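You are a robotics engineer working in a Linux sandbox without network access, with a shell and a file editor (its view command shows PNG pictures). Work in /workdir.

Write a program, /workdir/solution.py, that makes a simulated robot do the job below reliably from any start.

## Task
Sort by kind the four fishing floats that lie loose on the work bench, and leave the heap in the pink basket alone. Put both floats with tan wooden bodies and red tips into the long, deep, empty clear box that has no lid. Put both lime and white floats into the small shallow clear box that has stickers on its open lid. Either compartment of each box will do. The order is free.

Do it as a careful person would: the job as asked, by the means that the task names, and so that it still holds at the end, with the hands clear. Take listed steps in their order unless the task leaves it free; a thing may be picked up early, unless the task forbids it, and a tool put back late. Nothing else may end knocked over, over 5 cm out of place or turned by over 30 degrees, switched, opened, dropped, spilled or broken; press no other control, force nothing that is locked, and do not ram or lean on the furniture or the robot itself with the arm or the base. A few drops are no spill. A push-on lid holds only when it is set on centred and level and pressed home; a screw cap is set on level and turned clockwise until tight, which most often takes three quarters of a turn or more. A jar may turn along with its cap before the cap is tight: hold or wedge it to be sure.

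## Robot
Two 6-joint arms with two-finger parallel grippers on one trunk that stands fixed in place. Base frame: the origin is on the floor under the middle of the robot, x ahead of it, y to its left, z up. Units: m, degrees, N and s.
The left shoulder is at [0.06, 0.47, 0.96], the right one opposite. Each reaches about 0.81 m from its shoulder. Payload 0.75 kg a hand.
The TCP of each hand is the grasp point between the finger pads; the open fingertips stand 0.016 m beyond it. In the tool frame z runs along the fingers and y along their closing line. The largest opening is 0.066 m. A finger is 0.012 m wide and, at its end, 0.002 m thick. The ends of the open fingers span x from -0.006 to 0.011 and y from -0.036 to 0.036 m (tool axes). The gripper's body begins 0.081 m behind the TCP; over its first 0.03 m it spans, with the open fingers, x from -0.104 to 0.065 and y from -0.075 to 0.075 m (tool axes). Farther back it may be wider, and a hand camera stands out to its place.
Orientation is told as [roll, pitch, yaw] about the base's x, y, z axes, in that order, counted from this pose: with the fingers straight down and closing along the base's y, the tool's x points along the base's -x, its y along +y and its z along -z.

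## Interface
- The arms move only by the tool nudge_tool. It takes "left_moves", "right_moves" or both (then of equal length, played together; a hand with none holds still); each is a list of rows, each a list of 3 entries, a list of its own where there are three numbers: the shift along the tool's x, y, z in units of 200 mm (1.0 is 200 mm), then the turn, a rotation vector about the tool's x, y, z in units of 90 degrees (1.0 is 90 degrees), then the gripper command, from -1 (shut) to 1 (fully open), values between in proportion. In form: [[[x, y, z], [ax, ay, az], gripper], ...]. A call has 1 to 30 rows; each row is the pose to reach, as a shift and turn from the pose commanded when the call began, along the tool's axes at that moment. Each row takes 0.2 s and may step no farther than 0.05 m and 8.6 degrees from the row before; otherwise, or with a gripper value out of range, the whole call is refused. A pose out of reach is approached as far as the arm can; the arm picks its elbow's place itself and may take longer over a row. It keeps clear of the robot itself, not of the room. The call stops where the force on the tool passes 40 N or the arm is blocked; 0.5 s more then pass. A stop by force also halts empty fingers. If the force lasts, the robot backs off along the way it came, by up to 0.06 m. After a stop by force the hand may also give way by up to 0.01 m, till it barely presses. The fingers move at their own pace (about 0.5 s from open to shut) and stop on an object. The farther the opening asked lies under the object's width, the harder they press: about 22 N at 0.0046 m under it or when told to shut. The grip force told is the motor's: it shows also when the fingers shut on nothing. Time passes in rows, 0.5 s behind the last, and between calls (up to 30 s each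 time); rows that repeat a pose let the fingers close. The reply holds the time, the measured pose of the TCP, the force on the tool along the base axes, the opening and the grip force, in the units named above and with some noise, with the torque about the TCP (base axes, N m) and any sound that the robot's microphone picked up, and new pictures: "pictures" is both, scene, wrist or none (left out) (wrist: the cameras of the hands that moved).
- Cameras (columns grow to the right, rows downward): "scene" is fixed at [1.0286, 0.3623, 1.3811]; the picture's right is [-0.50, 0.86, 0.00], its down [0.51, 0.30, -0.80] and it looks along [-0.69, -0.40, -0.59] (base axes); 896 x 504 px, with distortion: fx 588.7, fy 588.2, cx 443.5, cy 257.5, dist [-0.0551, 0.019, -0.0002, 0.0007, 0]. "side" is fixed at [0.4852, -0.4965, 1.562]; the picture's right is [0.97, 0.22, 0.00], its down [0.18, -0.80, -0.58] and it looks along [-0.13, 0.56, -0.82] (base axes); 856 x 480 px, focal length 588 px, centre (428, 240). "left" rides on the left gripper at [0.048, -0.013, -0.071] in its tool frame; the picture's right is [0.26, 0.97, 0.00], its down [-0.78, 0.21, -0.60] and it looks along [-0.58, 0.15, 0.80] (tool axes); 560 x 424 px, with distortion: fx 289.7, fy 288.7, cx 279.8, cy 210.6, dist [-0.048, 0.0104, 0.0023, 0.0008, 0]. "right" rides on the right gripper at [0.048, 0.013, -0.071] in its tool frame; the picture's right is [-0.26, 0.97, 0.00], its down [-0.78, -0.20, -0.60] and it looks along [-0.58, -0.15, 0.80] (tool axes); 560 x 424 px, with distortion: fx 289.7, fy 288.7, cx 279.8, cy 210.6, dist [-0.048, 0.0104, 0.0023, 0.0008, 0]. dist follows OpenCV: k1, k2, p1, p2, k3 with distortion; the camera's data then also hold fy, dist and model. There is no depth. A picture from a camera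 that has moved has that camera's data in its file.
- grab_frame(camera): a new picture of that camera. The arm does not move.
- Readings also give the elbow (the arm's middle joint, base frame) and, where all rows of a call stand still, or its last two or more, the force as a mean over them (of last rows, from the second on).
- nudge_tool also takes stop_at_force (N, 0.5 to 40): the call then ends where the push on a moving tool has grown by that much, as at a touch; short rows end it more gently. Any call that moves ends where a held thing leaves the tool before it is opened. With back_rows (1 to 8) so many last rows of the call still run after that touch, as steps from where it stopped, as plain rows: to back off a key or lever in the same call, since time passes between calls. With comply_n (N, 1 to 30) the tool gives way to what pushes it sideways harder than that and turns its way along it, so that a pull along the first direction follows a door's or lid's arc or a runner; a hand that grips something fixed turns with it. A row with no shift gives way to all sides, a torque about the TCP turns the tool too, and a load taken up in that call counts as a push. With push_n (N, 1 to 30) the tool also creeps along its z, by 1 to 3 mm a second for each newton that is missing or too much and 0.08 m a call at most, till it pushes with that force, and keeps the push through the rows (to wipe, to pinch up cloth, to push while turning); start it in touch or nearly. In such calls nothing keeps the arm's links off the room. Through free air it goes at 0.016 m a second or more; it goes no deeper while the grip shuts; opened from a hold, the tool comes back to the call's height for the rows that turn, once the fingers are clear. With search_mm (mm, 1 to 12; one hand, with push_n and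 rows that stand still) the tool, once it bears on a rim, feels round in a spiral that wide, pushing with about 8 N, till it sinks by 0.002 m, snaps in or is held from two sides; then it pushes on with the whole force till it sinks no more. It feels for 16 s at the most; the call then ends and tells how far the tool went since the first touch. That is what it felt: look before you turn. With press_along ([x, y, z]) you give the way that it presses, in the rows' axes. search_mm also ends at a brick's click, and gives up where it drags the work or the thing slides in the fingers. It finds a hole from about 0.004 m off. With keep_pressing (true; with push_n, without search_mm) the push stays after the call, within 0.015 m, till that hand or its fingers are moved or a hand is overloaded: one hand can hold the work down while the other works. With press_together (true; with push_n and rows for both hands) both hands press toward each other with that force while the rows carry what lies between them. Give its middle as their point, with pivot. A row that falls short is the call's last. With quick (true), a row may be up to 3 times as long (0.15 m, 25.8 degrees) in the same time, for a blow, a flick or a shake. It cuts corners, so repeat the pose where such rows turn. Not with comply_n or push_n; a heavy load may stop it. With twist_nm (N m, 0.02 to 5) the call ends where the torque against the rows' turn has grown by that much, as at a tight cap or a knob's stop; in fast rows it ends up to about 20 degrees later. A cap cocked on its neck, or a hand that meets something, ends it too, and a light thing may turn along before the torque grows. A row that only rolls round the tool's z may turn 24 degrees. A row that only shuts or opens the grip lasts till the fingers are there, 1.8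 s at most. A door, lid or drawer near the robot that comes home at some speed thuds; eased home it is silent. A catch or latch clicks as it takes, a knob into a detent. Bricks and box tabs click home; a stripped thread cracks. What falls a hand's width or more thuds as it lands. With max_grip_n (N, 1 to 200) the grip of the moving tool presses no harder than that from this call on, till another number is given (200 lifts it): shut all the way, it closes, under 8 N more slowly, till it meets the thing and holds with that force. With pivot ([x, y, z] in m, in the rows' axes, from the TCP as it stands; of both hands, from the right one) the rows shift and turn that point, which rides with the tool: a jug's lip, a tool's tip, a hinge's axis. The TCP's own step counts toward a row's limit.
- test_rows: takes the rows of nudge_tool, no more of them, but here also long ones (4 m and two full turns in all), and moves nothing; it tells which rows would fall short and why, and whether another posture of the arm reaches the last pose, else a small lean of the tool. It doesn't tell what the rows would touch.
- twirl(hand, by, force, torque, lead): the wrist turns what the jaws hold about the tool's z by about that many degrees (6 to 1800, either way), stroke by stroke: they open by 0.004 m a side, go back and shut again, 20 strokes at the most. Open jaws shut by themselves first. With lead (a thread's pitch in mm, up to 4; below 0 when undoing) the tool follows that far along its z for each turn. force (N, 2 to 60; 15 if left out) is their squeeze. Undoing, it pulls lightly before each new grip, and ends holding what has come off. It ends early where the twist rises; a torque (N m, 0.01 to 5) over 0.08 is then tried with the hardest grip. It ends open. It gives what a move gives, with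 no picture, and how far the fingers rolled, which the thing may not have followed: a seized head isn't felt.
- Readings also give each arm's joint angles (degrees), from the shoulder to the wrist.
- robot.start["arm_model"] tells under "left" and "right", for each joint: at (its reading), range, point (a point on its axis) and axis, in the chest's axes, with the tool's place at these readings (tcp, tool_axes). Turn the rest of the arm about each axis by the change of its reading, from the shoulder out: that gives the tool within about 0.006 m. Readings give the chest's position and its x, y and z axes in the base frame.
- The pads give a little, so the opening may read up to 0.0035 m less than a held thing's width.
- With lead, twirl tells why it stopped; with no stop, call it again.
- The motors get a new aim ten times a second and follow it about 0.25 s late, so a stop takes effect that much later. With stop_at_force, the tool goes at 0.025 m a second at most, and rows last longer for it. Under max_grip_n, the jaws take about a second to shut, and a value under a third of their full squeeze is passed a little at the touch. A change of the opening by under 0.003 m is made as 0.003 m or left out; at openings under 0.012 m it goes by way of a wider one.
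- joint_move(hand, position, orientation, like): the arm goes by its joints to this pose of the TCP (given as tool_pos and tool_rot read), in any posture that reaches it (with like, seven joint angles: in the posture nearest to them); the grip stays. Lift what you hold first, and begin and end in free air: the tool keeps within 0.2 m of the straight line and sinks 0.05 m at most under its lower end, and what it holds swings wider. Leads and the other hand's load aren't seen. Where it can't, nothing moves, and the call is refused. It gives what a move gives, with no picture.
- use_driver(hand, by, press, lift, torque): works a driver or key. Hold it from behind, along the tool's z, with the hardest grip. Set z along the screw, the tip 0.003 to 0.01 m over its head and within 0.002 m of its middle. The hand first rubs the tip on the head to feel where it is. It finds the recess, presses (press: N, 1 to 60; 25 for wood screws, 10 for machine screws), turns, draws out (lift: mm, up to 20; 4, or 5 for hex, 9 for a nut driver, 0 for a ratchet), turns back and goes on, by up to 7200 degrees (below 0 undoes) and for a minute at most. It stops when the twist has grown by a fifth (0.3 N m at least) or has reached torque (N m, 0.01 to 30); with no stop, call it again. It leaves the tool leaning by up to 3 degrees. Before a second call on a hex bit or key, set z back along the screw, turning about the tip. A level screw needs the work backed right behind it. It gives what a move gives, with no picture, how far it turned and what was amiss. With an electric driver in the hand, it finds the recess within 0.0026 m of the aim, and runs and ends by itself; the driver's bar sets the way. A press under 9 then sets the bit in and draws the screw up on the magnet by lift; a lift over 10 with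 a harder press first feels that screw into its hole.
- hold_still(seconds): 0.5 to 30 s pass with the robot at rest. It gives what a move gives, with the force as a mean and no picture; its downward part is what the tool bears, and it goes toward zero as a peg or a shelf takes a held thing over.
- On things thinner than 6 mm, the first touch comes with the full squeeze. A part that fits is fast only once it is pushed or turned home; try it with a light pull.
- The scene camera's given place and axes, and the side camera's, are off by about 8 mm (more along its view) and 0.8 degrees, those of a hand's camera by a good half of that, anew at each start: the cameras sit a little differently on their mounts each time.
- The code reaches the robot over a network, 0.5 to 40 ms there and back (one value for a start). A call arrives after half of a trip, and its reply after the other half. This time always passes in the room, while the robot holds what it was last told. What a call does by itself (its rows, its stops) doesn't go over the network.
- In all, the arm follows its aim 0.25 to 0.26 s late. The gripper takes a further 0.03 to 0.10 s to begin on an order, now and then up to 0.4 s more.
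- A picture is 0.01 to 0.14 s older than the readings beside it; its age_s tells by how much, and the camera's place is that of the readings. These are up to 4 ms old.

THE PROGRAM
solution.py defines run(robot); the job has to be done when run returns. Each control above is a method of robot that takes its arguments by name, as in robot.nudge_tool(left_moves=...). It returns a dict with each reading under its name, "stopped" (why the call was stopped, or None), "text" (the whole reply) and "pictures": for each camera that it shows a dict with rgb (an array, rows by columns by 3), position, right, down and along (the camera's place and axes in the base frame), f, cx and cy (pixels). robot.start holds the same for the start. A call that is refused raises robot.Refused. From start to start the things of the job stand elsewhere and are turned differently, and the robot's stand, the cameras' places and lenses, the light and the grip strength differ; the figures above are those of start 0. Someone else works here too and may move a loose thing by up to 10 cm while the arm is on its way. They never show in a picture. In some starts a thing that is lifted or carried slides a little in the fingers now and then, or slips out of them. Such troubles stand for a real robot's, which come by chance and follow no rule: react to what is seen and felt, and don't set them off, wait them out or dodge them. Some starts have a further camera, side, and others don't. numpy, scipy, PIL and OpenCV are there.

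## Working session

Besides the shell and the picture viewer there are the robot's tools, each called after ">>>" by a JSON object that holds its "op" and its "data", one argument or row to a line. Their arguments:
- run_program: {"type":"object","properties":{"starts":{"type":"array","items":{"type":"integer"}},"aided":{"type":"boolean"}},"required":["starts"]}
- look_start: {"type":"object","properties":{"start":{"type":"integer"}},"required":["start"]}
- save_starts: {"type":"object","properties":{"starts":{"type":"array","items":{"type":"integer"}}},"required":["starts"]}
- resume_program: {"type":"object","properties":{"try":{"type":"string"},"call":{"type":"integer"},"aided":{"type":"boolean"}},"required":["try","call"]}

Start 0 reads:
t: 0.0
left_tool_pos: [0.3655, 0.2038, 1.0081]
left_tool_rot: [0.4, 0.4, -0.1]
left_contact_force: [-0.5, 0.6, -0.5]
left_torque: [-0.06, -0.02, -0.01]
left_width: 0.0659
left_grasp_force: 0.1
left_joint angles: [41.1, 9.8, 0.0, 87.4, 0.0, 83.4, 40.9]
left_elbow: [0.143, 0.398, 1.246]
right_tool_pos: [0.2697, -0.1063, 1.0799]
right_tool_rot: [-0.5, 0.2, 0.0]
right_contact_force: [0.4, 0.5, 0.0]
right_torque: [-0.05, 0.02, -0.01]
right_width: 0.0659
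right_grasp_force: 0.1
right_joint angles: [60.1, 12.8, 0.0, 69.4, -0.1, 98.3, 60.0]
right_elbow: [0.1221, -0.362, 1.2388]
chest position: [-0.0001, -0.0001, 0.9598]
chest axes: [[1.0, 0.0, 0.0], [0.0, 1.0, 0.0], [0.0, 0.0, 1.0]]
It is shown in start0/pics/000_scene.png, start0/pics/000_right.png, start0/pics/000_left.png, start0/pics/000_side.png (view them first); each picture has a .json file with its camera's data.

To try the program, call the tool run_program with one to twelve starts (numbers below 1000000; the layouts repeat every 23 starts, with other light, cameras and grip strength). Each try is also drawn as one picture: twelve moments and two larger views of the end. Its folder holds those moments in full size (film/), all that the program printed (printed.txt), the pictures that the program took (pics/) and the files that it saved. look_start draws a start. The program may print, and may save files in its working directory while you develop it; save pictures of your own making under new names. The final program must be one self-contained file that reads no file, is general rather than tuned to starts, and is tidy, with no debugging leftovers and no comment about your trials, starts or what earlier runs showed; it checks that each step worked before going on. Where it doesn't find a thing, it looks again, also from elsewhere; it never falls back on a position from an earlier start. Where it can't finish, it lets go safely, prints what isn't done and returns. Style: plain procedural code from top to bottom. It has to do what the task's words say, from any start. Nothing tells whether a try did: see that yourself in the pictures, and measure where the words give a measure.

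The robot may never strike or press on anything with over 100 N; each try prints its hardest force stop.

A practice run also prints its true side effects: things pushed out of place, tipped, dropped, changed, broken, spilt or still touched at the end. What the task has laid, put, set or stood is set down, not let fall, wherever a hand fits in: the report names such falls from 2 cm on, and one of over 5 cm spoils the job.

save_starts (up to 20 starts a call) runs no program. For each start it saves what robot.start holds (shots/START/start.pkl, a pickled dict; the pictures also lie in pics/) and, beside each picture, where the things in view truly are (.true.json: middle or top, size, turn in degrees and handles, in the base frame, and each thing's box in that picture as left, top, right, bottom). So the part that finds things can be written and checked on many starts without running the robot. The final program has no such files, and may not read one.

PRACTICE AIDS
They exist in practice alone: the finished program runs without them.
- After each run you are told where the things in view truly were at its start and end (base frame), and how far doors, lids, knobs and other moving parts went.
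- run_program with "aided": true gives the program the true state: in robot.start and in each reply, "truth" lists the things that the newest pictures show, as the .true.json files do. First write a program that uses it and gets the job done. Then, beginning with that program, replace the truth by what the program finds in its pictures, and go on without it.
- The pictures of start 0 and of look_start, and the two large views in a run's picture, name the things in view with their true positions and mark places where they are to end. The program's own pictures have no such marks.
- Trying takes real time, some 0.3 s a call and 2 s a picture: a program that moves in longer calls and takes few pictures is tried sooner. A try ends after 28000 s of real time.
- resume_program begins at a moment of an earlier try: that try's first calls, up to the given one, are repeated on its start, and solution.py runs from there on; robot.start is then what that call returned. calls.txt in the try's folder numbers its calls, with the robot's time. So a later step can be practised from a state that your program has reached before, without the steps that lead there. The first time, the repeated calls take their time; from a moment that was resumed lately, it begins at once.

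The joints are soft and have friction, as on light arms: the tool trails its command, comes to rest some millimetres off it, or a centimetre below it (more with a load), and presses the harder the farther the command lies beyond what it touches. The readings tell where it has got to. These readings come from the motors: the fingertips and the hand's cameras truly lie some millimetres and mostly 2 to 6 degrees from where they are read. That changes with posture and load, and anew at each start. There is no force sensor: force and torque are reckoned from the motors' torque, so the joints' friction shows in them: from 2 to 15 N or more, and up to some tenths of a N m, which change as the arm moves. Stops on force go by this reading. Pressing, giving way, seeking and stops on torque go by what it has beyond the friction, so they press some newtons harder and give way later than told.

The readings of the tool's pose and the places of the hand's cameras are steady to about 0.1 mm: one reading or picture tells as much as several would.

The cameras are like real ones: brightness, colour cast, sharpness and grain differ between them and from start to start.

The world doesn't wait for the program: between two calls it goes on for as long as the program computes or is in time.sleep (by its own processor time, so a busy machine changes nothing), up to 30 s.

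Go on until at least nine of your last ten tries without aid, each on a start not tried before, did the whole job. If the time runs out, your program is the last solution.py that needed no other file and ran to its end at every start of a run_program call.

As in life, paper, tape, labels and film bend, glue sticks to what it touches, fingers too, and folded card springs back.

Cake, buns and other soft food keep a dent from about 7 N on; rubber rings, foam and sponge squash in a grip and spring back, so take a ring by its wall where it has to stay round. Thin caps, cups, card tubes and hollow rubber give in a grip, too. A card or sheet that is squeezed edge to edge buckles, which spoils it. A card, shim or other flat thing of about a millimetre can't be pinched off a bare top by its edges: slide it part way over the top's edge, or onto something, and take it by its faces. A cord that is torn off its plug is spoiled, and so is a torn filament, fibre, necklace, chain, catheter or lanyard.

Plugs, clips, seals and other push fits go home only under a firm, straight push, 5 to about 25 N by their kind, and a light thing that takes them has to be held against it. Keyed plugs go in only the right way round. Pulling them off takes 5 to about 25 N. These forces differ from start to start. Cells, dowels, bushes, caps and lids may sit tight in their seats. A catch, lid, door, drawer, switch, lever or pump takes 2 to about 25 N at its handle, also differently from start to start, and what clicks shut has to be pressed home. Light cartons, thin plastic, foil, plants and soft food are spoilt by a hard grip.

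```bash
cd /workdir; ls -laR . | head -50; cat start0/pics/*.json | head -150; nproc; free -g; python3 -V
```

```text
.:
total 16
drwxr-xr-x  4 agent agent 4096 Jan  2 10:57 .
drwxr-xr-x 22 root  root  4096 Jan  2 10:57 ..
drwxr-xr-x  2 agent agent 4096 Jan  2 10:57 pics
drwxr-xr-x  3 agent agent 4096 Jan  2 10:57 start0

./pics:
total 8
drwxr-xr-x 2 agent agent 4096 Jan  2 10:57 .
drwxr-xr-x 4 agent agent 4096 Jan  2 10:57 ..

./start0:
total 12
drwxr-xr-x 3 agent agent 4096 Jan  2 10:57 .
drwxr-xr-x 4 agent agent 4096 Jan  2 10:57 ..
drwxr-xr-x 2 agent agent 4096 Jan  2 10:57 pics

./start0/pics:
total 1968
drwxr-xr-x 2 agent agent   4096 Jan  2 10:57 .
drwxr-xr-x 3 agent agent   4096 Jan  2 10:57 ..
-rw-r--r-- 1 agent agent    273 Jan  1  1970 000_left.json
-rw-r--r-- 1 agent agent 360612 Jan  1  1970 000_left.png
-rw-r--r-- 1 agent agent    278 Jan  1  1970 000_right.json
-rw-r--r-- 1 agent agent 302930 Jan  1  1970 000_right.png
-rw-r--r-- 1 agent agent    274 Jan  1  1970 000_scene.json
-rw-r--r-- 1 agent agent 705518 Jan  1  1970 000_scene.png
-rw-r--r-- 1 agent agent    196 Jan  1  1970 000_side.json
-rw-r--r-- 1 agent agent 610569 Jan  1  1970 000_side.png
{"position": [0.3183, 0.1917, 1.079], "right": [-0.2533, 0.9674, 0.0101], "down": [0.7808, 0.1982, 0.5926], "along": [0.5712, 0.158, -0.8054], "f": 289.7, "cx": 279.8, "cy": 210.6, "fy": 288.7, "dist": [-0.048, 0.0104, 0.0023, 0.0008, 0], "model": "radial", "age_s": 0.019}{"position": [0.2229, -0.0932, 1.1497], "right": [0.2572, 0.9663, -0.0091], "down": [0.7773, -0.2013, 0.5961], "along": [0.5742, -0.1603, -0.8029], "f": 289.7, "cx": 279.8, "cy": 210.6, "fy": 288.7, "dist": [-0.048, 0.0104, 0.0023, 0.0008, 0], "model": "radial", "age_s": 0.015}{"position": [1.0286, 0.3623, 1.3811], "right": [-0.503, 0.8643,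 0.0], "down": [0.5142, 0.2993, -0.8038], "along": [-0.6947, -0.4043, -0.595], "f": 588.7, "cx": 443.5, "cy": 257.5, "fy": 588.2, "dist": [-0.0551, 0.019, -0.0002, 0.0007, 0], "model": "radial", "age_s": 0.085}{"position": [0.4852, -0.4965, 1.562], "right": [0.975, 0.2223, 0.0], "down": [0.1813, -0.7952, -0.5786], "along": [-0.1286, 0.5641, -0.8156], "f": 588.5, "cx": 428.0, "cy": 240.0, "age_s": 0.101}2
               total        used        free      shared  buff/cache   available
Mem:               3           0           3           0           0           3
Swap:              0           0           0
Python 3.13.15
```

View /workdir/start0/pics/000_scene.png

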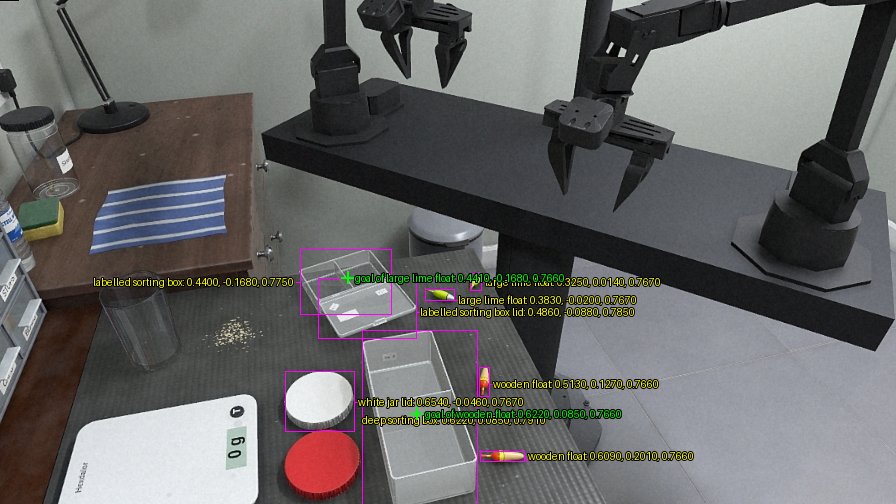

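View /workdir/start0/pics/000_side.png

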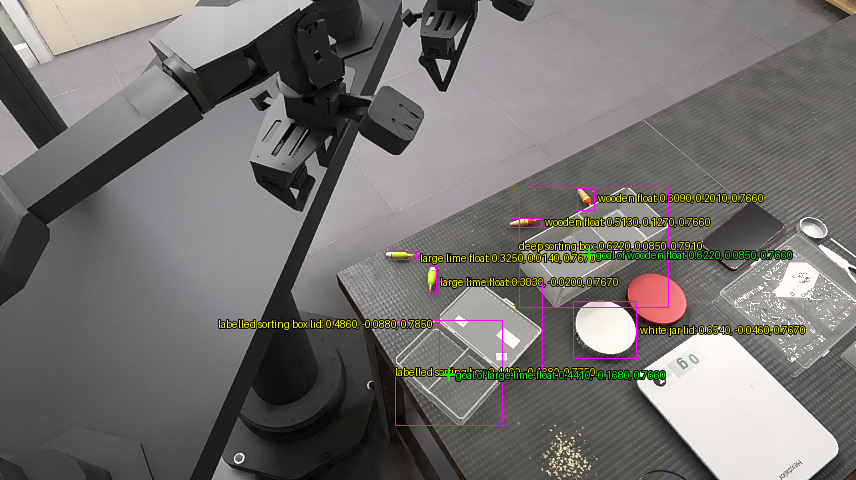

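View /workdir/start0/pics/000_left.png

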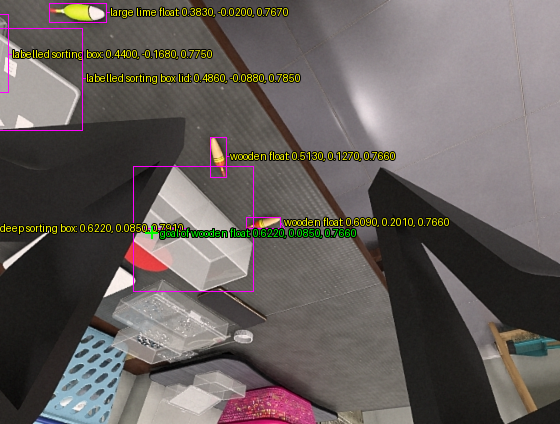

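View /workdir/start0/pics/000_right.png

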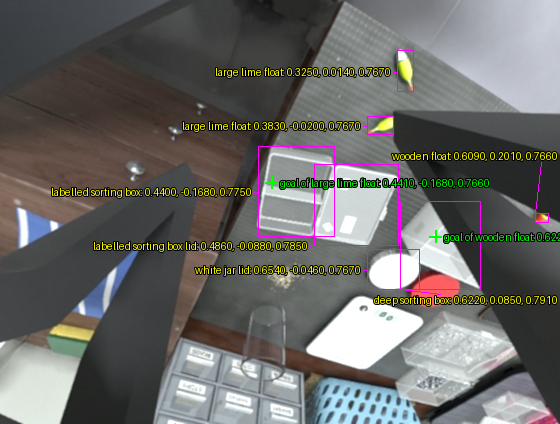

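>>> {"op": "save_starts", "data": {
  "starts": [0,1,2,3,4,5,6,7,8,9,10,11,12,13,14,15,16,17,18,19]
}}

```text
shots/0: start.pkl, pics/000_scene.true.json, pics/000_right.true.json, pics/000_left.true.json, pics/000_side.true.json
shots/1: start.pkl, pics/000_scene.true.json, pics/000_right.true.json, pics/000_left.true.json, pics/000_side.true.json
shots/2: start.pkl, pics/000_scene.true.json, pics/000_right.true.json, pics/000_left.true.json, pics/000_side.true.json
shots/3: start.pkl, pics/000_scene.true.json, pics/000_right.true.json, pics/000_left.true.json, pics/000_side.true.json
shots/4: start.pkl, pics/000_scene.true.json, pics/000_right.true.json, pics/000_left.true.json, pics/000_side.true.json
shots/5: start.pkl, pics/000_scene.true.json, pics/000_right.true.json, pics/000_left.true.json, pics/000_side.true.json
shots/6: start.pkl, pics/000_scene.true.json, pics/000_right.true.json, pics/000_left.true.json, pics/000_side.true.json
shots/7: start.pkl, pics/000_scene.true.json, pics/000_right.true.json, pics/000_left.true.json, pics/000_side.true.json
shots/8: start.pkl, pics/000_scene.true.json, pics/000_right.true.json, pics/000_left.true.json, pics/000_side.true.json
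shots/9: start.pkl, pics/000_scene.true.json, pics/000_right.true.json, pics/000_left.true.json, pics/000_side.true.json
shots/10: start.pkl, pics/000_scene.true.json, pics/000_right.true.json, pics/000_left.true.json, pics/000_side.true.json
shots/11: start.pkl, pics/000_scene.true.json, pics/000_right.true.json, pics/000_left.true.json, pics/000_side.true.json
shots/12: start.pkl, pics/000_scene.true.json, pics/000_right.true.json, pics/000_left.true.json, pics/000_side.true.json
shots/13: start.pkl, pics/000_scene.true.json, pics/000_right.true.json, pics/000_left.true.json, pics/000_side.true.json
shots/14: start.pkl, pics/000_scene.true.json, pics/000_right.true.json, pics/000_left.true.json, pics/000_side.true.json
shots/15: start.pkl, pics/000_scene.true.json, pics/000_right.true.json, pics/000_left.true.json, pics/000_side.true.json
shots/16: start.pkl, pics/000_scene.true.json, pics/000_right.true.json, pics/000_left.true.json, pics/000_side.true.json
shots/17: start.pkl, pics/000_scene.true.json, pics/000_right.true.json, pics/000_left.true.json, pics/000_side.true.json
shots/18: start.pkl, pics/000_scene.true.json, pics/000_right.true.json, pics/000_left.true.json, pics/000_side.true.json
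shots/19: start.pkl, pics/000_scene.true.json, pics/000_right.true.json, pics/000_left.true.json, pics/000_side.true.json
```

```bash
cd /workdir; ls -R shots | head -40; ls pics | head; pip list 2>/dev/null
```

```text
shots:
0
1
10
11
12
13
14
15
16
17
18
19
2
3
4
5
6
7
8
9

shots/0:
pics
start.pkl

shots/0/pics:
000_left.json
000_left.png
000_left.true.json
000_right.json
000_right.png
000_right.true.json
000_scene.json
000_scene.png
000_scene.true.json
000_side.json
000_side.png
000_side.true.json
```

```bash
cd /workdir; python3 -c "
import pickle,json,numpy as np
s=pickle.load(open('shots/0/start.pkl','rb'))
for k,v in s.items():
    if k=='pictures':
        for c,p in v.items(): print(c,{a:(b.shape if hasattr(b,'shape') else b) for a,b in p.items()})
    else: print(k,':',v)
print(open('shots/0/pics/000_scene.true.json').read())
print(open('shots/0/pics/000_left.true.json').read())
import cv2,scipy;print(cv2.__version__,scipy.__version__,np.__version__)
"; python3 -c "import importlib.metadata as m; print([ (d.name,d.version) for d in m.distributions()])"; which gcc g++ cc clang
```

```text
stopped : None
text : t: 0.0
left_tool_pos: [0.3655, 0.2038, 1.0081]
left_tool_rot: [0.4, 0.4, -0.1]
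left_contact_force: [-0.5, 0.6, -0.5]
left_torque: [-0.06, -0.02, -0.01]
left_width: 0.0659
left_grasp_force: 0.1
left_joint angles: [41.1, 9.8, 0.0, 87.4, 0.0, 83.4, 40.9]
left_elbow: [0.143, 0.398, 1.246]
right_tool_pos: [0.2697, -0.1063, 1.0799]
right_tool_rot: [-0.5, 0.2, 0.0]
right_contact_force: [0.4, 0.5, 0.0]
right_torque: [-0.05, 0.02, -0.01]
right_width: 0.0659
right_grasp_force: 0.1
right_joint angles: [60.1, 12.8, 0.0, 69.4, -0.1, 98.3, 60.0]
right_elbow: [0.1221, -0.362, 1.2388]
chest position: [-0.0001, -0.0001, 0.9598]
chest axes: [[1.0, 0.0, 0.0], [0.0, 1.0, 0.0], [0.0, 0.0, 1.0]]
t : 0.0
left_tool_pos : [0.3655, 0.2038, 1.0081]
left_tool_rot : [0.4, 0.4, -0.1]
left_contact_force : [-0.5, 0.6, -0.5]
left_torque : [-0.06, -0.02, -0.01]
left_width : 0.0659
left_grasp_force : 0.1
left_joint angles : [41.1, 9.8, 0.0, 87.4, 0.0, 83.4, 40.9]
left_elbow : [0.143, 0.398, 1.246]
right_tool_pos : [0.2697, -0.1063, 1.0799]
right_tool_rot : [-0.5, 0.2, 0.0]
right_contact_force : [0.4, 0.5, 0.0]
right_torque : [-0.05, 0.02, -0.01]
right_width : 0.0659
right_grasp_force : 0.1
right_joint angles : [60.1, 12.8, 0.0, 69.4, -0.1, 98.3, 60.0]
right_elbow : [0.1221, -0.362, 1.2388]
chest position : [-0.0001, -0.0001, 0.9598]
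chest axes : [[1.0, 0.0, 0.0], [0.0, 1.0, 0.0], [0.0, 0.0, 1.0]]
scene {'position': (3,), 'right': (3,), 'down': (3,), 'along': (3,), 'f': 588.7, 'cx': 443.5, 'cy': 257.5, 'fy': 588.2, 'dist': (5,), 'model': 'radial', 'age_s': 0.085, 'rgb': (504, 896, 3)}
right {'position': (3,), 'right': (3,), 'down': (3,), 'along': (3,), 'f': 289.7, 'cx': 279.8, 'cy': 210.6, 'fy': 288.7, 'dist': (5,), 'model': 'radial', 'age_s': 0.015, 'rgb': (424, 560, 3)}
left {'position': (3,), 'right': (3,), 'down': (3,), 'along': (3,), 'f': 289.7, 'cx': 279.8, 'cy': 210.6, 'fy': 288.7, 'dist': (5,), 'model': 'radial', 'age_s': 0.019, 'rgb': (424, 560, 3)}
side {'position': (3,), 'right': (3,), 'down': (3,), 'along': (3,), 'f': 588.5, 'cx': 428.0, 'cy': 240.0, 'age_s': 0.101, 'rgb': (480, 856, 3)}
arm_model : {'left': {'at': [41.06, 9.77, 0.0, 87.44, -0.02, 83.43, 40.94], 'range': [[-175.0, 175.0], [-104.0, 70.0], [0.0, 0.0], [2.0, 178.0], [-175.0, 175.0], [-105.0, 126.0], [-175.0, 175.0]], 'point': [[0.06, 0.47, -0.048], [0.06, 0.47, 0.0], [0.06, 0.47, 0.0], [0.1427, 0.398, 0.2855], [0.2923, 0.2677, 0.2604], [0.3671, 0.2025, 0.2479], [0.3662, 0.2033, 0.1431]], 'axis': [[0.0, 0.0, -1.0], [0.6569, 0.754, 0.0], [0.0, 0.0, 0.0], [0.6569, 0.754, 0.0], [-0.748, 0.6517, 0.1256], [0.6569, 0.754, 0.0003], [0.0082, -0.0076, 0.9999]], 'slides': [False, False, False, False, False, False, False], 'tcp': [0.3655, 0.204, 0.0481], 'tool_axes': [[-1.0, 0.0013, 0.0074], [0.0013, 1.0, 0.0076], [-0.0074, 0.0076, -0.9999]]}, 'right': {'at': [60.05, 12.84, 0.0, 69.42, -0.08, 98.33, 60.0], 'range': [[-175.0, 175.0], [-104.0, 70.0], [0.0, 0.0], [2.0, 178.0], [-175.0, 175.0], [-105.0, 126.0], [-175.0, 175.0]], 'point': [[0.06, -0.47, -0.0481], [0.06, -0.47, 0.0], [0.06, -0.47, 0.0], [0.1223, -0.3619, 0.2793], [0.2212, -0.1902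, 0.3062], [0.2706, -0.1044, 0.3197], [0.2702, -0.1054, 0.215]], 'axis': [[0.0, 0.0, 1.0], [-0.8665, 0.4992, 0.0], [0.0, 0.0, 0.0], [-0.8665, 0.4992, 0.0], [0.4946, 0.8586, 0.1348], [-0.8664, 0.4993, -0.0014], [-0.0039, -0.0096, -0.9999]], 'slides': [False, False, False, False, False, False, False], 'tcp': [0.2699, -0.1063, 0.12], 'tool_axes': [[-1.0, 0.0, 0.0031], [0.0, 1.0, -0.0096], [-0.0031, -0.0096, -1.0]]}}
{"time_s": 0.0, "things": [{"name": "wooden float", "centre": [0.609, 0.201, 0.766], "size": [0.054, 0.012, 0.012], "yaw": -57.0, "tilt": 4, "foot_top_z": [0.758, 0.774], "box": [480, 451, 524, 461]}, {"name": "deep sorting box", "centre": [0.622, 0.085, 0.791], "size": [0.216, 0.096, 0.062], "yaw": -135.0, "tilt": 0, "foot_top_z": [0.76, 0.822], "box": [362, 330, 477, 509]}, {"name": "wooden float", "centre": [0.513, 0.127, 0.766], "size": [0.054, 0.012, 0.012], "yaw": 22.0, "tilt": 4, "foot_top_z": [0.758, 0.774], "box": [479, 367, 489, 396]}, {"name": "large lime float", "centre": [0.383, -0.02, 0.767], "size": [0.051, 0.013, 0.013], "yaw": -83.0, "tilt": 4, "foot_top_z": [0.758, 0.775], "box": [425, 289, 454, 300]}, {"name": "labelled sorting box", "centre": [0.44, -0.168, 0.775], "size": [0.126, 0.09, 0.03], "yaw": -30.0, "tilt": 0, "foot_top_z": [0.76, 0.79], "box": [300, 249, 391, 314]}, {"name": "large lime float", "centre": [0.325, 0.014, 0.767], "size": [0.051, 0.013, 0.013], "yaw": 9.0, "tilt": 4, "foot_top_z": [0.758, 0.775], "box": [470, 273, 481, 290]}, {"name": "labelled sorting box lid", "centre": [0.486, -0.088, 0.785], "handles": [[0.509, -0.048, 0.788]], "moves": "turns", "axis": [-0.87, 0.5, 0.0], "pivot": [0.463, -0.128, 0.79], "now": 179.4, "shut_open": [0.0, 182.0], "box": [318, 278, 416, 338]}, {"name": "white jar lid", "centre": [0.654,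 -0.046, 0.767], "size": [0.089, 0.088, 0.015], "yaw": -135.0, "tilt": 0, "foot_top_z": [0.76, 0.775], "box": [285, 371, 354, 431]}]}
{"time_s": 0.0, "things": [{"name": "wooden float", "centre": [0.609, 0.201, 0.766], "size": [0.054, 0.012, 0.012], "yaw": -57.0, "tilt": 4, "foot_top_z": [0.758, 0.774], "box": [246, 217, 280, 228]}, {"name": "deep sorting box", "centre": [0.622, 0.085, 0.791], "size": [0.216, 0.096, 0.062], "yaw": -135.0, "tilt": 0, "foot_top_z": [0.76, 0.822], "box": [133, 166, 253, 291]}, {"name": "wooden float", "centre": [0.513, 0.127, 0.766], "size": [0.054, 0.012, 0.012], "yaw": 22.0, "tilt": 4, "foot_top_z": [0.758, 0.774], "box": [210, 137, 226, 177]}, {"name": "large lime float", "centre": [0.383, -0.02, 0.767], "size": [0.051, 0.013, 0.013], "yaw": -83.0, "tilt": 4, "foot_top_z": [0.758, 0.775], "box": [49, 3, 106, 22]}, {"name": "labelled sorting box", "centre": [0.44, -0.168, 0.775], "size": [0.126, 0.09, 0.03], "yaw": -30.0, "tilt": 0, "foot_top_z": [0.76, 0.79], "box": [-6, 14, 8, 92]}, {"name": "large lime float", "centre": [0.325, 0.014, 0.767], "size": [0.051, 0.013, 0.013], "yaw": 9.0, "tilt": 4, "foot_top_z": [0.758, 0.775]}, {"name": "labelled sorting box lid", "centre": [0.486, -0.088, 0.785], "handles": [[0.509, -0.048, 0.788]], "moves": "turns", "axis": [-0.87, 0.5, 0.0], "pivot": [0.463, -0.128, 0.79], "now": 179.4, "shut_open": [0.0, 182.0], "box": [-7, 28, 82, 130]}, {"name": "white jar lid", "centre": [0.654, -0.046, 0.767], "size": [0.089, 0.088, 0.015], "yaw": -135.0, "tilt": 0, "foot_top_z": [0.76, 0.775]}]}
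4.12.0 1.16.1 2.3.5
[('opencv-python-headless', '4.12.0.88'), ('PyOpenGL', '3.1.10'), ('scipy', '1.16.1'), ('pillow', '12.3.0'), ('fsspec', '2024.12.0'), ('numpy', '2.3.5'), ('absl-py', '2.2.2'), ('glfw', '2.10.0'), ('mujoco', '3.10.0'), ('etils', '1.12.0'), ('typing_extensions', '4.15.0'), ('importlib_resources', '6.4.4'), ('zipp', '3.21.0')]which: no gcc in (/usr/local/sbin:/usr/local/bin:/usr/sbin:/usr/bin:/sbin:/bin)
which: no g++ in (/usr/local/sbin:/usr/local/bin:/usr/sbin:/usr/bin:/sbin:/bin)
which: no cc in (/usr/local/sbin:/usr/local/bin:/usr/sbin:/usr/bin:/sbin:/bin)
which: no clang in (/usr/local/sbin:/usr/local/bin:/usr/sbin:/usr/bin:/sbin:/bin)
```

>>> {"op": "save_starts", "data": {
  "starts": [20,21,22,23,24,25,26,27,28,29,30,31,32,33,34,35,36,37,38,39]
}}

```text
shots/20: start.pkl, pics/000_scene.true.json, pics/000_right.true.json, pics/000_left.true.json, pics/000_side.true.json
shots/21: start.pkl, pics/000_scene.true.json, pics/000_right.true.json, pics/000_left.true.json, pics/000_side.true.json
shots/22: start.pkl, pics/000_scene.true.json, pics/000_right.true.json, pics/000_left.true.json, pics/000_side.true.json
shots/23: start.pkl, pics/000_scene.true.json, pics/000_right.true.json, pics/000_left.true.json, pics/000_side.true.json
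shots/24: start.pkl, pics/000_scene.true.json, pics/000_right.true.json, pics/000_left.true.json, pics/000_side.true.json
shots/25: start.pkl, pics/000_scene.true.json, pics/000_right.true.json, pics/000_left.true.json, pics/000_side.true.json
shots/26: start.pkl, pics/000_scene.true.json, pics/000_right.true.json, pics/000_left.true.json, pics/000_side.true.json
shots/27: start.pkl, pics/000_scene.true.json, pics/000_right.true.json, pics/000_left.true.json, pics/000_side.true.json
shots/28: start.pkl, pics/000_scene.true.json, pics/000_right.true.json, pics/000_left.true.json, pics/000_side.true.json
shots/29: start.pkl, pics/000_scene.true.json, pics/000_right.true.json, pics/000_left.true.json, pics/000_side.true.json
shots/30: start.pkl, pics/000_scene.true.json, pics/000_right.true.json, pics/000_left.true.json, pics/000_side.true.json
shots/31: start.pkl, pics/000_scene.true.json, pics/000_right.true.json, pics/000_left.true.json, pics/000_side.true.json
shots/32: start.pkl, pics/000_scene.true.json, pics/000_right.true.json, pics/000_left.true.json, pics/000_side.true.json
shots/33: start.pkl, pics/000_scene.true.json, pics/000_right.true.json, pics/000_left.true.json, pics/000_side.true.json
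shots/34: start.pkl, pics/000_scene.true.json, pics/000_right.true.json, pics/000_left.true.json, pics/000_side.true.json
shots/35: start.pkl, pics/000_scene.true.json, pics/000_right.true.json, pics/000_left.true.json, pics/000_side.true.json
shots/36: start.pkl, pics/000_scene.true.json, pics/000_right.true.json, pics/000_left.true.json, pics/000_side.true.json
shots/37: start.pkl, pics/000_scene.true.json, pics/000_right.true.json, pics/000_left.true.json, pics/000_side.true.json
shots/38: start.pkl, pics/000_scene.true.json, pics/000_right.true.json, pics/000_left.true.json, pics/000_side.true.json
shots/39: start.pkl, pics/000_scene.true.json, pics/000_right.true.json, pics/000_left.true.json, pics/000_side.true.json
```

```bash
cd /workdir; cat > util.py <<'E'
import pickle,json,numpy as np,cv2,glob,os
def load(i):
    s=pickle.load(open(f'/workdir/shots/{i}/start.pkl','rb'))
    th={}
    for c in ['scene','side','left','right']:
        f=f'/workdir/shots/{i}/pics/000_{c}.true.json'
        if os.path.exists(f):
            for t in json.load(open(f))['things']:
                th[(t['name'],tuple(t['centre']))]=t
    return s,list(th.values())
E
python3 -c "
from util import *
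for i in range(40):
    s,th=load(i)
    print(i,list(s['pictures']),s['pictures']['scene']['position'],s['pictures']['scene']['along'],s['pictures']['scene']['rgb'].shape,s['pictures']['scene']['f'],s['left_tool_pos'],s['right_tool_pos'],s['chest position'])
    if i<26:
      print('    ',' | '.join('%s %s %s'%(t['name'].replace('sorting ','').replace('labelled','lab').replace('large ','').replace(' float',''),' '.join('%.3f'%v for v in t['centre']),t.get('yaw',t.get('now'))) for t in sorted(th,key=lambda t:t['name'])))
"
```

```text
0 ['scene', 'right', 'left', 'side'] [1.0286 0.3623 1.3811] [-0.6947 -0.4043 -0.595 ] (504, 896, 3) 588.7 [0.3655, 0.2038, 1.0081] [0.2697, -0.1063, 1.0799] [-0.0001, -0.0001, 0.9598]
     deep box 0.622 0.085 0.791 -135.0 | lab box 0.440 -0.168 0.775 -30.0 | lab box lid 0.486 -0.088 0.785 179.4 | lime 0.383 -0.020 0.767 -83.0 | lime 0.325 0.014 0.767 9.0 | white jar lid 0.654 -0.046 0.767 -135.0 | wooden 0.609 0.201 0.766 -57.0 | wooden 0.513 0.127 0.766 22.0
1 ['scene', 'right', 'left', 'side'] [0.8067 0.5373 1.4584] [-0.4548 -0.5712 -0.6833] (504, 896, 3) 600.0 [0.3267, 0.1365, 1.0072] [0.3352, -0.1121, 1.0454] [-0.0002, -0.0, 0.96]
     deep box 0.622 0.085 0.791 -135.0 | lab box 0.529 -0.104 0.775 -150.0 | lab box lid 0.574 -0.184 0.785 179.5 | lime 0.424 -0.037 0.767 -109.0 | lime 0.294 -0.019 0.767 -88.0 | white jar lid 0.654 -0.046 0.767 -135.0 | wooden 0.567 0.166 0.766 179.0 | wooden 0.442 0.140 0.766 -99.0
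2 ['scene', 'right', 'left', 'side'] [0.9968 0.3213 1.4331] [-0.6581 -0.3661 -0.6579] (504, 896, 3) 562.5 [0.3115, 0.1694, 1.1055] [0.3302, -0.127, 1.0464] [0.0001, -0.0001, 0.96]
     deep box 0.622 0.085 0.791 -135.0 | lab box 0.496 -0.168 0.775 -106.0 | lab box lid 0.584 -0.194 0.785 179.5 | lime 0.413 0.096 0.767 -121.0 | lime 0.313 -0.056 0.767 111.0 | white jar lid 0.654 -0.046 0.767 -135.0 | wooden 0.561 0.213 0.766 6.0 | wooden 0.509 0.126 0.766 50.0
3 ['scene', 'right', 'left', 'side'] [0.9142 0.2136 1.7839] [-0.5158  0.0513 -0.8552] (504, 896, 3) 629.0 [0.3079, 0.7367, 1.0356] [0.2796, -0.0775, 1.072] [0.0, -0.0001, 0.9599]
     deep box 0.622 0.085 0.791 -135.0 | lab box 0.516 -0.164 0.775 -134.0 | lab box lid 0.583 -0.227 0.785 179.5 | lime 0.444 -0.060 0.767 10.0 | lime 0.283 -0.048 0.767 142.0 | wooden 0.610 0.206 0.766 -113.0 | wooden 0.495 0.205 0.766 57.0
4 ['scene', 'right', 'left', 'side'] [0.352  0.702  1.3473] [ 0.058  -0.84   -0.5394] (504, 896, 3) 647.0 [0.3104, 0.1708, 1.1138] [0.337, -0.1085, 1.0306] [0.0002, 0.0001, 0.96]
     deep box 0.617 0.084 0.791 46.0 | lab box 0.468 -0.101 0.775 -128.0 | lab box lid 0.540 -0.158 0.785 179.5 | lime 0.459 0.006 0.767 67.0 | lime 0.361 0.007 0.767 115.0 | white jar lid 0.654 -0.046 0.767 -135.0 | wooden 0.581 0.173 0.766 18.0 | wooden 0.488 0.109 0.766 47.0
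5 ['scene', 'right', 'left', 'side'] [ 1.048  -0.1439  1.4543] [-0.7424  0.1976 -0.6401] (504, 896, 3) 647.0 [0.3632, 0.2064, 1.008] [0.3146, -0.1638, 1.1085] [-0.0001, -0.0002, 0.96]
     deep box 0.622 0.085 0.791 -135.0 | lab box 0.549 -0.164 0.775 -145.0 | lab box lid 0.601 -0.240 0.785 179.5 | lime 0.423 -0.038 0.767 -152.0 | lime 0.338 -0.050 0.767 59.0 | wooden 0.534 0.111 0.766 -140.0 | wooden 0.411 0.103 0.766 91.0
6 ['scene', 'right', 'left', 'side'] [-0.1415  0.4721  1.3646] [ 0.6644 -0.5699 -0.4835] (504, 896, 3) 647.0 [0.4017, 0.3023, 1.037] [0.2843, -0.0566, 1.043] [-0.0, 0.0001, 0.96]
     deep box 0.607 0.105 0.791 57.0 | lab box 0.516 -0.100 0.775 -95.0 | lab box lid 0.608 -0.107 0.785 179.5 | lime 0.465 0.039 0.767 161.0 | lime 0.331 -0.054 0.767 -135.0 | wooden 0.582 0.302 0.766 -139.0 | wooden 0.517 0.161 0.766 -164.0
7 ['scene', 'right', 'left', 'side'] [0.743  0.5091 1.5843] [-0.3099 -0.4482 -0.8385] (504, 896, 3) 524.1 [0.3723, 0.2792, 1.0624] [0.3478, -0.0622, 1.0055] [0.0001, -0.0, 0.9603]
     deep box 0.658 0.120 0.791 -135.0 | lab box 0.507 -0.133 0.775 -134.0 | lab box lid 0.574 -0.196 0.785 179.5 | lime 0.524 0.047 0.767 -34.0 | lime 0.377 0.060 0.767 113.0 | white jar lid 0.689 -0.011 0.767 -135.0 | wooden 0.632 0.333 0.766 172.0 | wooden 0.611 0.249 0.766 27.0
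8 ['scene', 'right', 'left', 'side'] [0.8692 0.5211 1.7346] [-0.529  -0.1807 -0.8292] (504, 896, 3) 577.6 [0.2825, 0.7587, 1.053] [0.3347, -0.1159, 1.0067] [-0.0, -0.0001, 0.96]
     deep box 0.658 0.120 0.791 -135.0 | lab box 0.469 -0.132 0.775 138.0 | lab box lid 0.408 -0.201 0.785 179.5 | lime 0.436 0.087 0.767 -71.0 | lime 0.364 -0.065 0.767 -107.0 | white jar lid 0.689 -0.011 0.767 -135.0 | wooden 0.656 0.255 0.766 -52.0 | wooden 0.527 0.239 0.766 -121.0
9 ['scene', 'right', 'left', 'side'] [1.0234 0.3774 1.3389] [-0.7439 -0.3619 -0.5618] (504, 896, 3) 588.6 [0.391, 0.2842, 1.0484] [0.275, -0.093, 1.0862] [-0.0001, 0.0, 0.9599]
     deep box 0.622 0.085 0.791 -135.0 | lab box 0.453 -0.094 0.775 170.0 | lab box lid 0.438 -0.184 0.785 179.5 | lime 0.481 0.035 0.767 138.0 | lime 0.316 -0.054 0.767 -78.0 | wooden 0.568 0.263 0.766 54.0 | wooden 0.561 0.193 0.766 -45.0
10 ['scene', 'right', 'left', 'side'] [0.9374 0.1954 1.6113] [-0.5447 -0.2047 -0.8133] (504, 896, 3) 510.7 [0.4284, 0.3193, 1.0313] [0.3476, -0.068, 1.0387] [0.0002, -0.0001, 0.9599]
     deep box 0.658 0.120 0.791 -135.0 | lab box 0.545 -0.112 0.775 14.0 | lab box lid 0.523 -0.022 0.785 179.5 | lime 0.516 0.061 0.767 -11.0 | lime 0.334 -0.014 0.767 -32.0 | white jar lid 0.689 -0.011 0.767 -135.0 | wooden 0.596 0.226 0.766 -116.0 | wooden 0.514 0.168 0.766 -87.0
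11 ['scene', 'right', 'left', 'side'] [1.144  0.1312 1.4008] [-0.7931 -0.146  -0.5913] (504, 896, 3) 646.3 [0.4138, 0.2225, 1.0071] [0.3425, -0.0894, 1.0414] [-0.0, 0.0, 0.9598]
     deep box 0.622 0.085 0.791 -135.0 | lab box 0.510 -0.178 0.775 89.0 | lab box lid 0.418 -0.176 0.785 179.5 | lime 0.441 0.085 0.767 -147.0 | lime 0.353 -0.011 0.767 -11.0 | red jar lid 0.728 0.021 0.767 -135.0 | white jar lid 0.654 -0.046 0.767 -135.0 | wooden 0.635 0.233 0.766 94.0 | wooden 0.500 0.162 0.766 -102.0
12 ['scene', 'right', 'left', 'side'] [ 1.0387 -0.2183  1.486 ] [-0.7135  0.2968 -0.6347] (504, 896, 3) 647.0 [0.3701, 0.1957, 1.0073] [0.279, -0.0798, 1.0722] [-0.0001, -0.0001, 0.96]
     deep box 0.638 0.108 0.791 41.0 | lab box 0.456 -0.175 0.775 -77.0 | lab box lid 0.545 -0.153 0.785 179.5 | lime 0.368 0.001 0.767 43.0 | lime 0.277 -0.011 0.767 -137.0 | white jar lid 0.654 -0.046 0.767 -135.0 | wooden 0.592 0.210 0.766 -21.0 | wooden 0.532 0.195 0.766 90.0
13 ['scene', 'right', 'left', 'side'] [0.7769 0.3348 1.6595] [-0.4009 -0.3474 -0.8477] (504, 896, 3) 523.4 [0.2931, 0.2004, 1.0985] [0.3452, -0.0786, 1.0291] [0.0001, 0.0001, 0.96]
     deep box 0.622 0.085 0.791 -135.0 | lab box 0.543 -0.179 0.775 1.0 | lab box lid 0.542 -0.087 0.785 179.5 | lime 0.444 0.048 0.767 65.0 | lime 0.274 -0.035 0.767 -42.0 | white jar lid 0.654 -0.046 0.767 -135.0 | wooden 0.573 0.226 0.766 38.0 | wooden 0.555 0.148 0.766 0.0
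14 ['scene', 'right', 'left', 'side'] [1.0105 0.2323 1.5261] [-0.632  -0.2596 -0.7302] (504, 896, 3) 561.1 [0.3556, 0.2202, 1.0279] [0.3413, -0.0937, 1.0067] [0.0001, 0.0002, 0.96]
     deep box 0.622 0.085 0.791 -135.0 | lab box 0.537 -0.167 0.775 0.0 | lab box lid 0.537 -0.075 0.785 179.5 | lime 0.426 0.064 0.767 170.0 | lime 0.341 -0.011 0.767 91.0 | white jar lid 0.654 -0.046 0.767 -135.0 | wooden 0.645 0.232 0.766 -29.0 | wooden 0.479 0.158 0.766 -107.0
15 ['scene', 'right', 'left', 'side'] [0.9805 0.1877 1.4105] [-0.7603 -0.2409 -0.6032] (504, 896, 3) 647.0 [0.3317, 0.1241, 1.0074] [0.3385, -0.1038, 1.0352] [-0.0, 0.0001, 0.9599]
     deep box 0.478 0.169 0.791 -85.0 | lab box 0.466 -0.173 0.775 24.0 | lab box lid 0.428 -0.089 0.785 179.5 | lime 0.304 -0.021 0.767 -115.0 | lime 0.341 -0.201 0.767 84.0 | mobile phone 0.586 0.344 0.764 -84.0 | red jar lid 0.600 0.130 0.767 -90.0 | scale tare button 0.699 0.035 0.779 -0.0 | white jar lid 0.595 0.030 0.767 -90.0 | wooden 0.326 0.218 0.766 -94.0 | wooden 0.328 0.071 0.766 55.0
16 ['scene', 'right', 'left', 'side'] [1.1416 0.2678 1.5438] [-0.7486 -0.0206 -0.6627] (504, 896, 3) 647.0 [0.2983, 0.7437, 0.9967] [0.3274, -0.1355, 1.0413] [-0.0002, 0.0002, 0.96]
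     deep box 0.603 0.077 0.791 -137.0 | lab box 0.467 -0.167 0.775 -100.0 | lab box lid 0.558 -0.183 0.785 179.5 | lime 0.370 0.023 0.767 -101.0 | lime 0.315 -0.040 0.767 -153.0 | white jar lid 0.654 -0.046 0.767 -135.0 | wooden 0.643 0.247 0.766 99.0 | wooden 0.480 0.163 0.766 -112.0
17 ['scene', 'right', 'left', 'side'] [1.0648 0.1193 1.6281] [-0.6395  0.1185 -0.7596] (504, 896, 3) 647.0 [0.296, 0.7462, 1.0184] [0.3414, -0.0945, 1.0312] [-0.0001, 0.0001, 0.9602]
     deep box 0.622 0.085 0.791 -135.0 | lab box 0.489 -0.143 0.775 -51.0 | lab box lid 0.561 -0.086 0.785 179.5 | lime 0.380 0.052 0.767 -146.0 | lime 0.400 -0.066 0.767 116.0 | white jar lid 0.654 -0.046 0.767 -135.0 | wooden 0.669 0.265 0.766 104.0 | wooden 0.594 0.180 0.766 -152.0
18 ['scene', 'right', 'left', 'side'] [ 1.0475 -0.0436  1.4598] [-0.7384  0.0369 -0.6733] (504, 896, 3) 647.0 [0.3727, 0.19, 1.0078] [0.3284, -0.1317, 1.0081] [0.0001, -0.0001, 0.9602]
     deep box 0.622 0.085 0.791 -135.0 | lab box 0.514 -0.179 0.775 -57.0 | lab box lid 0.591 -0.129 0.785 179.5 | lime 0.505 -0.047 0.767 21.0 | lime 0.409 -0.075 0.767 41.0 | white jar lid 0.654 -0.046 0.767 -135.0 | wooden 0.569 0.157 0.766 106.0 | wooden 0.416 0.118 0.766 -103.0
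19 ['scene', 'right', 'left', 'side'] [0.9625 0.4637 1.7245] [-0.5615 -0.1293 -0.8173] (504, 896, 3) 603.4 [0.2718, 0.7664, 1.0946] [0.3516, -0.0426, 1.0063] [0.0002, -0.0, 0.96]
     deep box 0.676 0.141 0.791 -132.0 | lab box 0.560 -0.136 0.775 40.0 | lab box lid 0.501 -0.066 0.785 179.5 | lime 0.422 0.109 0.767 -34.0 | lime 0.372 0.058 0.767 -144.0 | white jar lid 0.689 -0.011 0.767 -135.0 | wooden 0.604 0.278 0.766 -136.0 | wooden 0.482 0.178 0.766 -142.0
20 ['scene', 'right', 'left', 'side'] [1.0012 0.4188 1.3248] [-0.6963 -0.4552 -0.5549] (504, 896, 3) 606.9 [0.288, 0.2069, 1.1171] [0.3327, -0.1209, 1.0073] [-0.0001, 0.0, 0.9598]
     deep box 0.622 0.085 0.791 -135.0 | lab box 0.500 -0.138 0.775 10.0 | lab box lid 0.483 -0.048 0.785 179.5 | lime 0.435 0.064 0.767 41.0 | lime 0.397 -0.029 0.767 -140.0 | white jar lid 0.654 -0.046 0.767 -135.0 | wooden 0.541 0.213 0.766 -134.0 | wooden 0.504 0.215 0.766 -140.0
21 ['scene', 'right', 'left', 'side'] [ 0.7516 -0.5538  1.4321] [-0.3589  0.679  -0.6404] (504, 896, 3) 589.4 [0.3446, 0.2383, 1.0748] [0.2792, -0.0785, 1.0625] [-0.0001, 0.0, 0.9599]
     deep box 0.707 0.147 0.791 -136.0 | lab box 0.513 -0.126 0.775 -57.0 | lab box lid 0.590 -0.076 0.785 179.5 | lime 0.503 0.031 0.767 152.0 | lime 0.385 -0.085 0.767 -122.0 | wooden 0.657 0.243 0.766 -38.0 | wooden 0.520 0.136 0.766 -13.0
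22 ['scene', 'right', 'left', 'side'] [0.9789 0.2906 1.7332] [-0.5833 -0.0382 -0.8113] (504, 896, 3) 647.0 [0.2916, 0.7493, 0.9962] [0.3318, -0.1233, 1.008] [0.0001, 0.0, 0.96]
     deep box 0.595 0.046 0.791 44.0 | lab box 0.489 -0.182 0.775 99.0 | lab box lid 0.398 -0.197 0.785 179.5 | lime 0.475 0.112 0.767 140.0 | lime 0.326 -0.011 0.767 156.0 | white jar lid 0.654 -0.046 0.767 -135.0 | wooden 0.638 0.255 0.766 83.0 | wooden 0.589 0.197 0.766 -35.0
23 ['scene', 'right', 'left', 'side'] [1.1017 0.5145 1.5216] [-0.7516 -0.2003 -0.6285] (504, 896, 3) 640.2 [0.3056, 0.7397, 1.0684] [0.3422, -0.0916, 1.0306] [0.0, 0.0001, 0.9601]
     deep box 0.622 0.085 0.791 -135.0 | lab box 0.440 -0.168 0.775 -30.0 | lab box lid 0.486 -0.088 0.785 179.4 | lime 0.383 -0.020 0.767 -83.0 | lime 0.325 0.014 0.767 9.0 | white jar lid 0.654 -0.046 0.767 -135.0 | wooden 0.609 0.201 0.766 -57.0 | wooden 0.513 0.127 0.766 22.0
24 ['scene', 'right', 'left', 'side'] [ 0.8376 -0.4236  1.501 ] [-0.4776  0.5081 -0.7167] (504, 896, 3) 647.0 [0.3174, 0.1574, 1.0444] [0.3374, -0.1031, 1.0068] [-0.0, 0.0, 0.9601]
     deep box 0.622 0.085 0.791 -135.0 | lab box 0.529 -0.104 0.775 -150.0 | lab box lid 0.574 -0.184 0.785 179.5 | lime 0.424 -0.037 0.767 -109.0 | lime 0.294 -0.019 0.767 -88.0 | white jar lid 0.654 -0.046 0.767 -135.0 | wooden 0.567 0.166 0.766 179.0 | wooden 0.442 0.140 0.766 -99.0
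25 ['scene', 'right', 'left', 'side'] [1.0799 0.121  1.4201] [-0.7651 -0.1446 -0.6275] (504, 896, 3) 597.5 [0.3236, 0.1444, 1.008] [0.3462, -0.074, 1.0064] [-0.0001, 0.0002, 0.9599]
     deep box 0.622 0.085 0.791 -135.0 | lab box 0.496 -0.168 0.775 -106.0 | lab box lid 0.584 -0.194 0.785 179.5 | lime 0.413 0.096 0.767 -121.0 | lime 0.313 -0.056 0.767 111.0 | scale tare button 0.731 -0.116 0.779 -0.0 | white jar lid 0.654 -0.046 0.767 -135.0 | wooden 0.561 0.213 0.766 6.0 | wooden 0.509 0.126 0.766 50.0
26 ['scene', 'right', 'left', 'side'] [ 1.0242 -0.0128  1.6649] [-0.6005  0.2171 -0.7696] (504, 896, 3) 647.0 [0.3073, 0.7358, 0.998] [0.2791, -0.079, 1.0684] [0.0002, -0.0001, 0.9601]
27 ['scene', 'right', 'left', 'side'] [0.8163 0.2822 1.5775] [-0.4816 -0.2707 -0.8335] (504, 896, 3) 524.3 [0.3044, 0.1821, 1.1075] [0.2825, -0.0672, 1.0815] [-0.0001, -0.0, 0.96]
28 ['scene', 'right', 'left', 'side'] [0.9164 0.4706 1.4032] [-0.5587 -0.5203 -0.6458] (504, 896, 3) 619.7 [0.2736, 0.0958, 1.0758] [0.3706, -0.194, 1.0335] [-0.0002, 0.0001, 0.9601]
29 ['scene', 'right', 'left', 'side'] [0.9355 0.1662 1.5978] [-0.6097 -0.1064 -0.7855] (504, 896, 3) 577.5 [0.2983, 0.1921, 1.1328] [0.3327, -0.1213, 1.0471] [-0.0001, -0.0, 0.9601]
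30 ['scene', 'right', 'left', 'side'] [1.1256 0.2586 1.4055] [-0.7757 -0.1872 -0.6027] (504, 896, 3) 618.6 [0.3287, 0.2585, 1.1236] [0.3479, -0.0625, 1.0055] [-0.0002, -0.0002, 0.9601]
31 ['scene', 'right', 'left', 'side'] [ 0.9612 -0.1285  1.5448] [-0.6069  0.2719 -0.7468] (504, 896, 3) 647.0 [0.394, 0.3084, 1.0656] [0.2781, -0.0841, 1.0771] [0.0, -0.0, 0.9601]
32 ['scene', 'right', 'left', 'side'] [ 0.8635 -0.124   1.6039] [-0.5358  0.2735 -0.7988] (504, 896, 3) 647.0 [0.2905, 0.2029, 1.1088] [0.3409, -0.0949, 1.0064] [0.0, 0.0001, 0.9602]
33 ['scene', 'right', 'left', 'side'] [0.9318 0.5353 1.4119] [-0.5408 -0.5566 -0.6307] (504, 896, 3) 590.9 [0.3187, 0.1547, 1.0281] [0.2745, -0.0945, 1.0553] [-0.0, -0.0, 0.9599]
34 ['scene', 'right', 'left', 'side'] [0.9401 0.2639 1.7804] [-0.5313 -0.0063 -0.8471] (504, 896, 3) 647.0 [0.2943, 0.748, 1.0272] [0.3433, -0.0849, 1.0061] [0.0, 0.0001, 0.96]
35 ['scene', 'right', 'left', 'side'] [0.8481 0.4516 1.7839] [-0.5084 -0.1484 -0.8483] (504, 896, 3) 569.6 [0.2982, 0.7465, 1.0681] [0.2835, -0.0605, 1.046] [-0.0001, -0.0003, 0.96]
36 ['scene', 'right', 'left', 'side'] [1.2975 0.2643 1.7524] [-0.6954 -0.2368 -0.6786] (504, 896, 3) 647.0 [0.3214, 0.1494, 1.0075] [0.3437, -0.0849, 1.0355] [-0.0001, -0.0, 0.9599]
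37 ['scene', 'right', 'left', 'side'] [1.0349 0.1073 1.5376] [-0.6768 -0.1138 -0.7273] (504, 896, 3) 587.3 [0.3532, 0.2242, 1.0587] [0.3326, -0.122, 1.0077] [0.0, -0.0001, 0.9599]
38 ['scene', 'right', 'left', 'side'] [ 0.9336 -0.3706  1.8794] [-0.4704  0.3317 -0.8177] (504, 896, 3) 647.0 [0.3302, 0.1292, 1.0482] [0.3752, -0.1846, 1.0073] [-0.0001, 0.0001, 0.96]
39 ['scene', 'right', 'left', 'side'] [0.9825 0.2806 1.5219] [-0.613  -0.2873 -0.736 ] (504, 896, 3) 527.7 [0.3538, 0.2238, 1.0365] [0.3414, -0.0946, 1.0319] [-0.0001, 0.0001, 0.9599]
```

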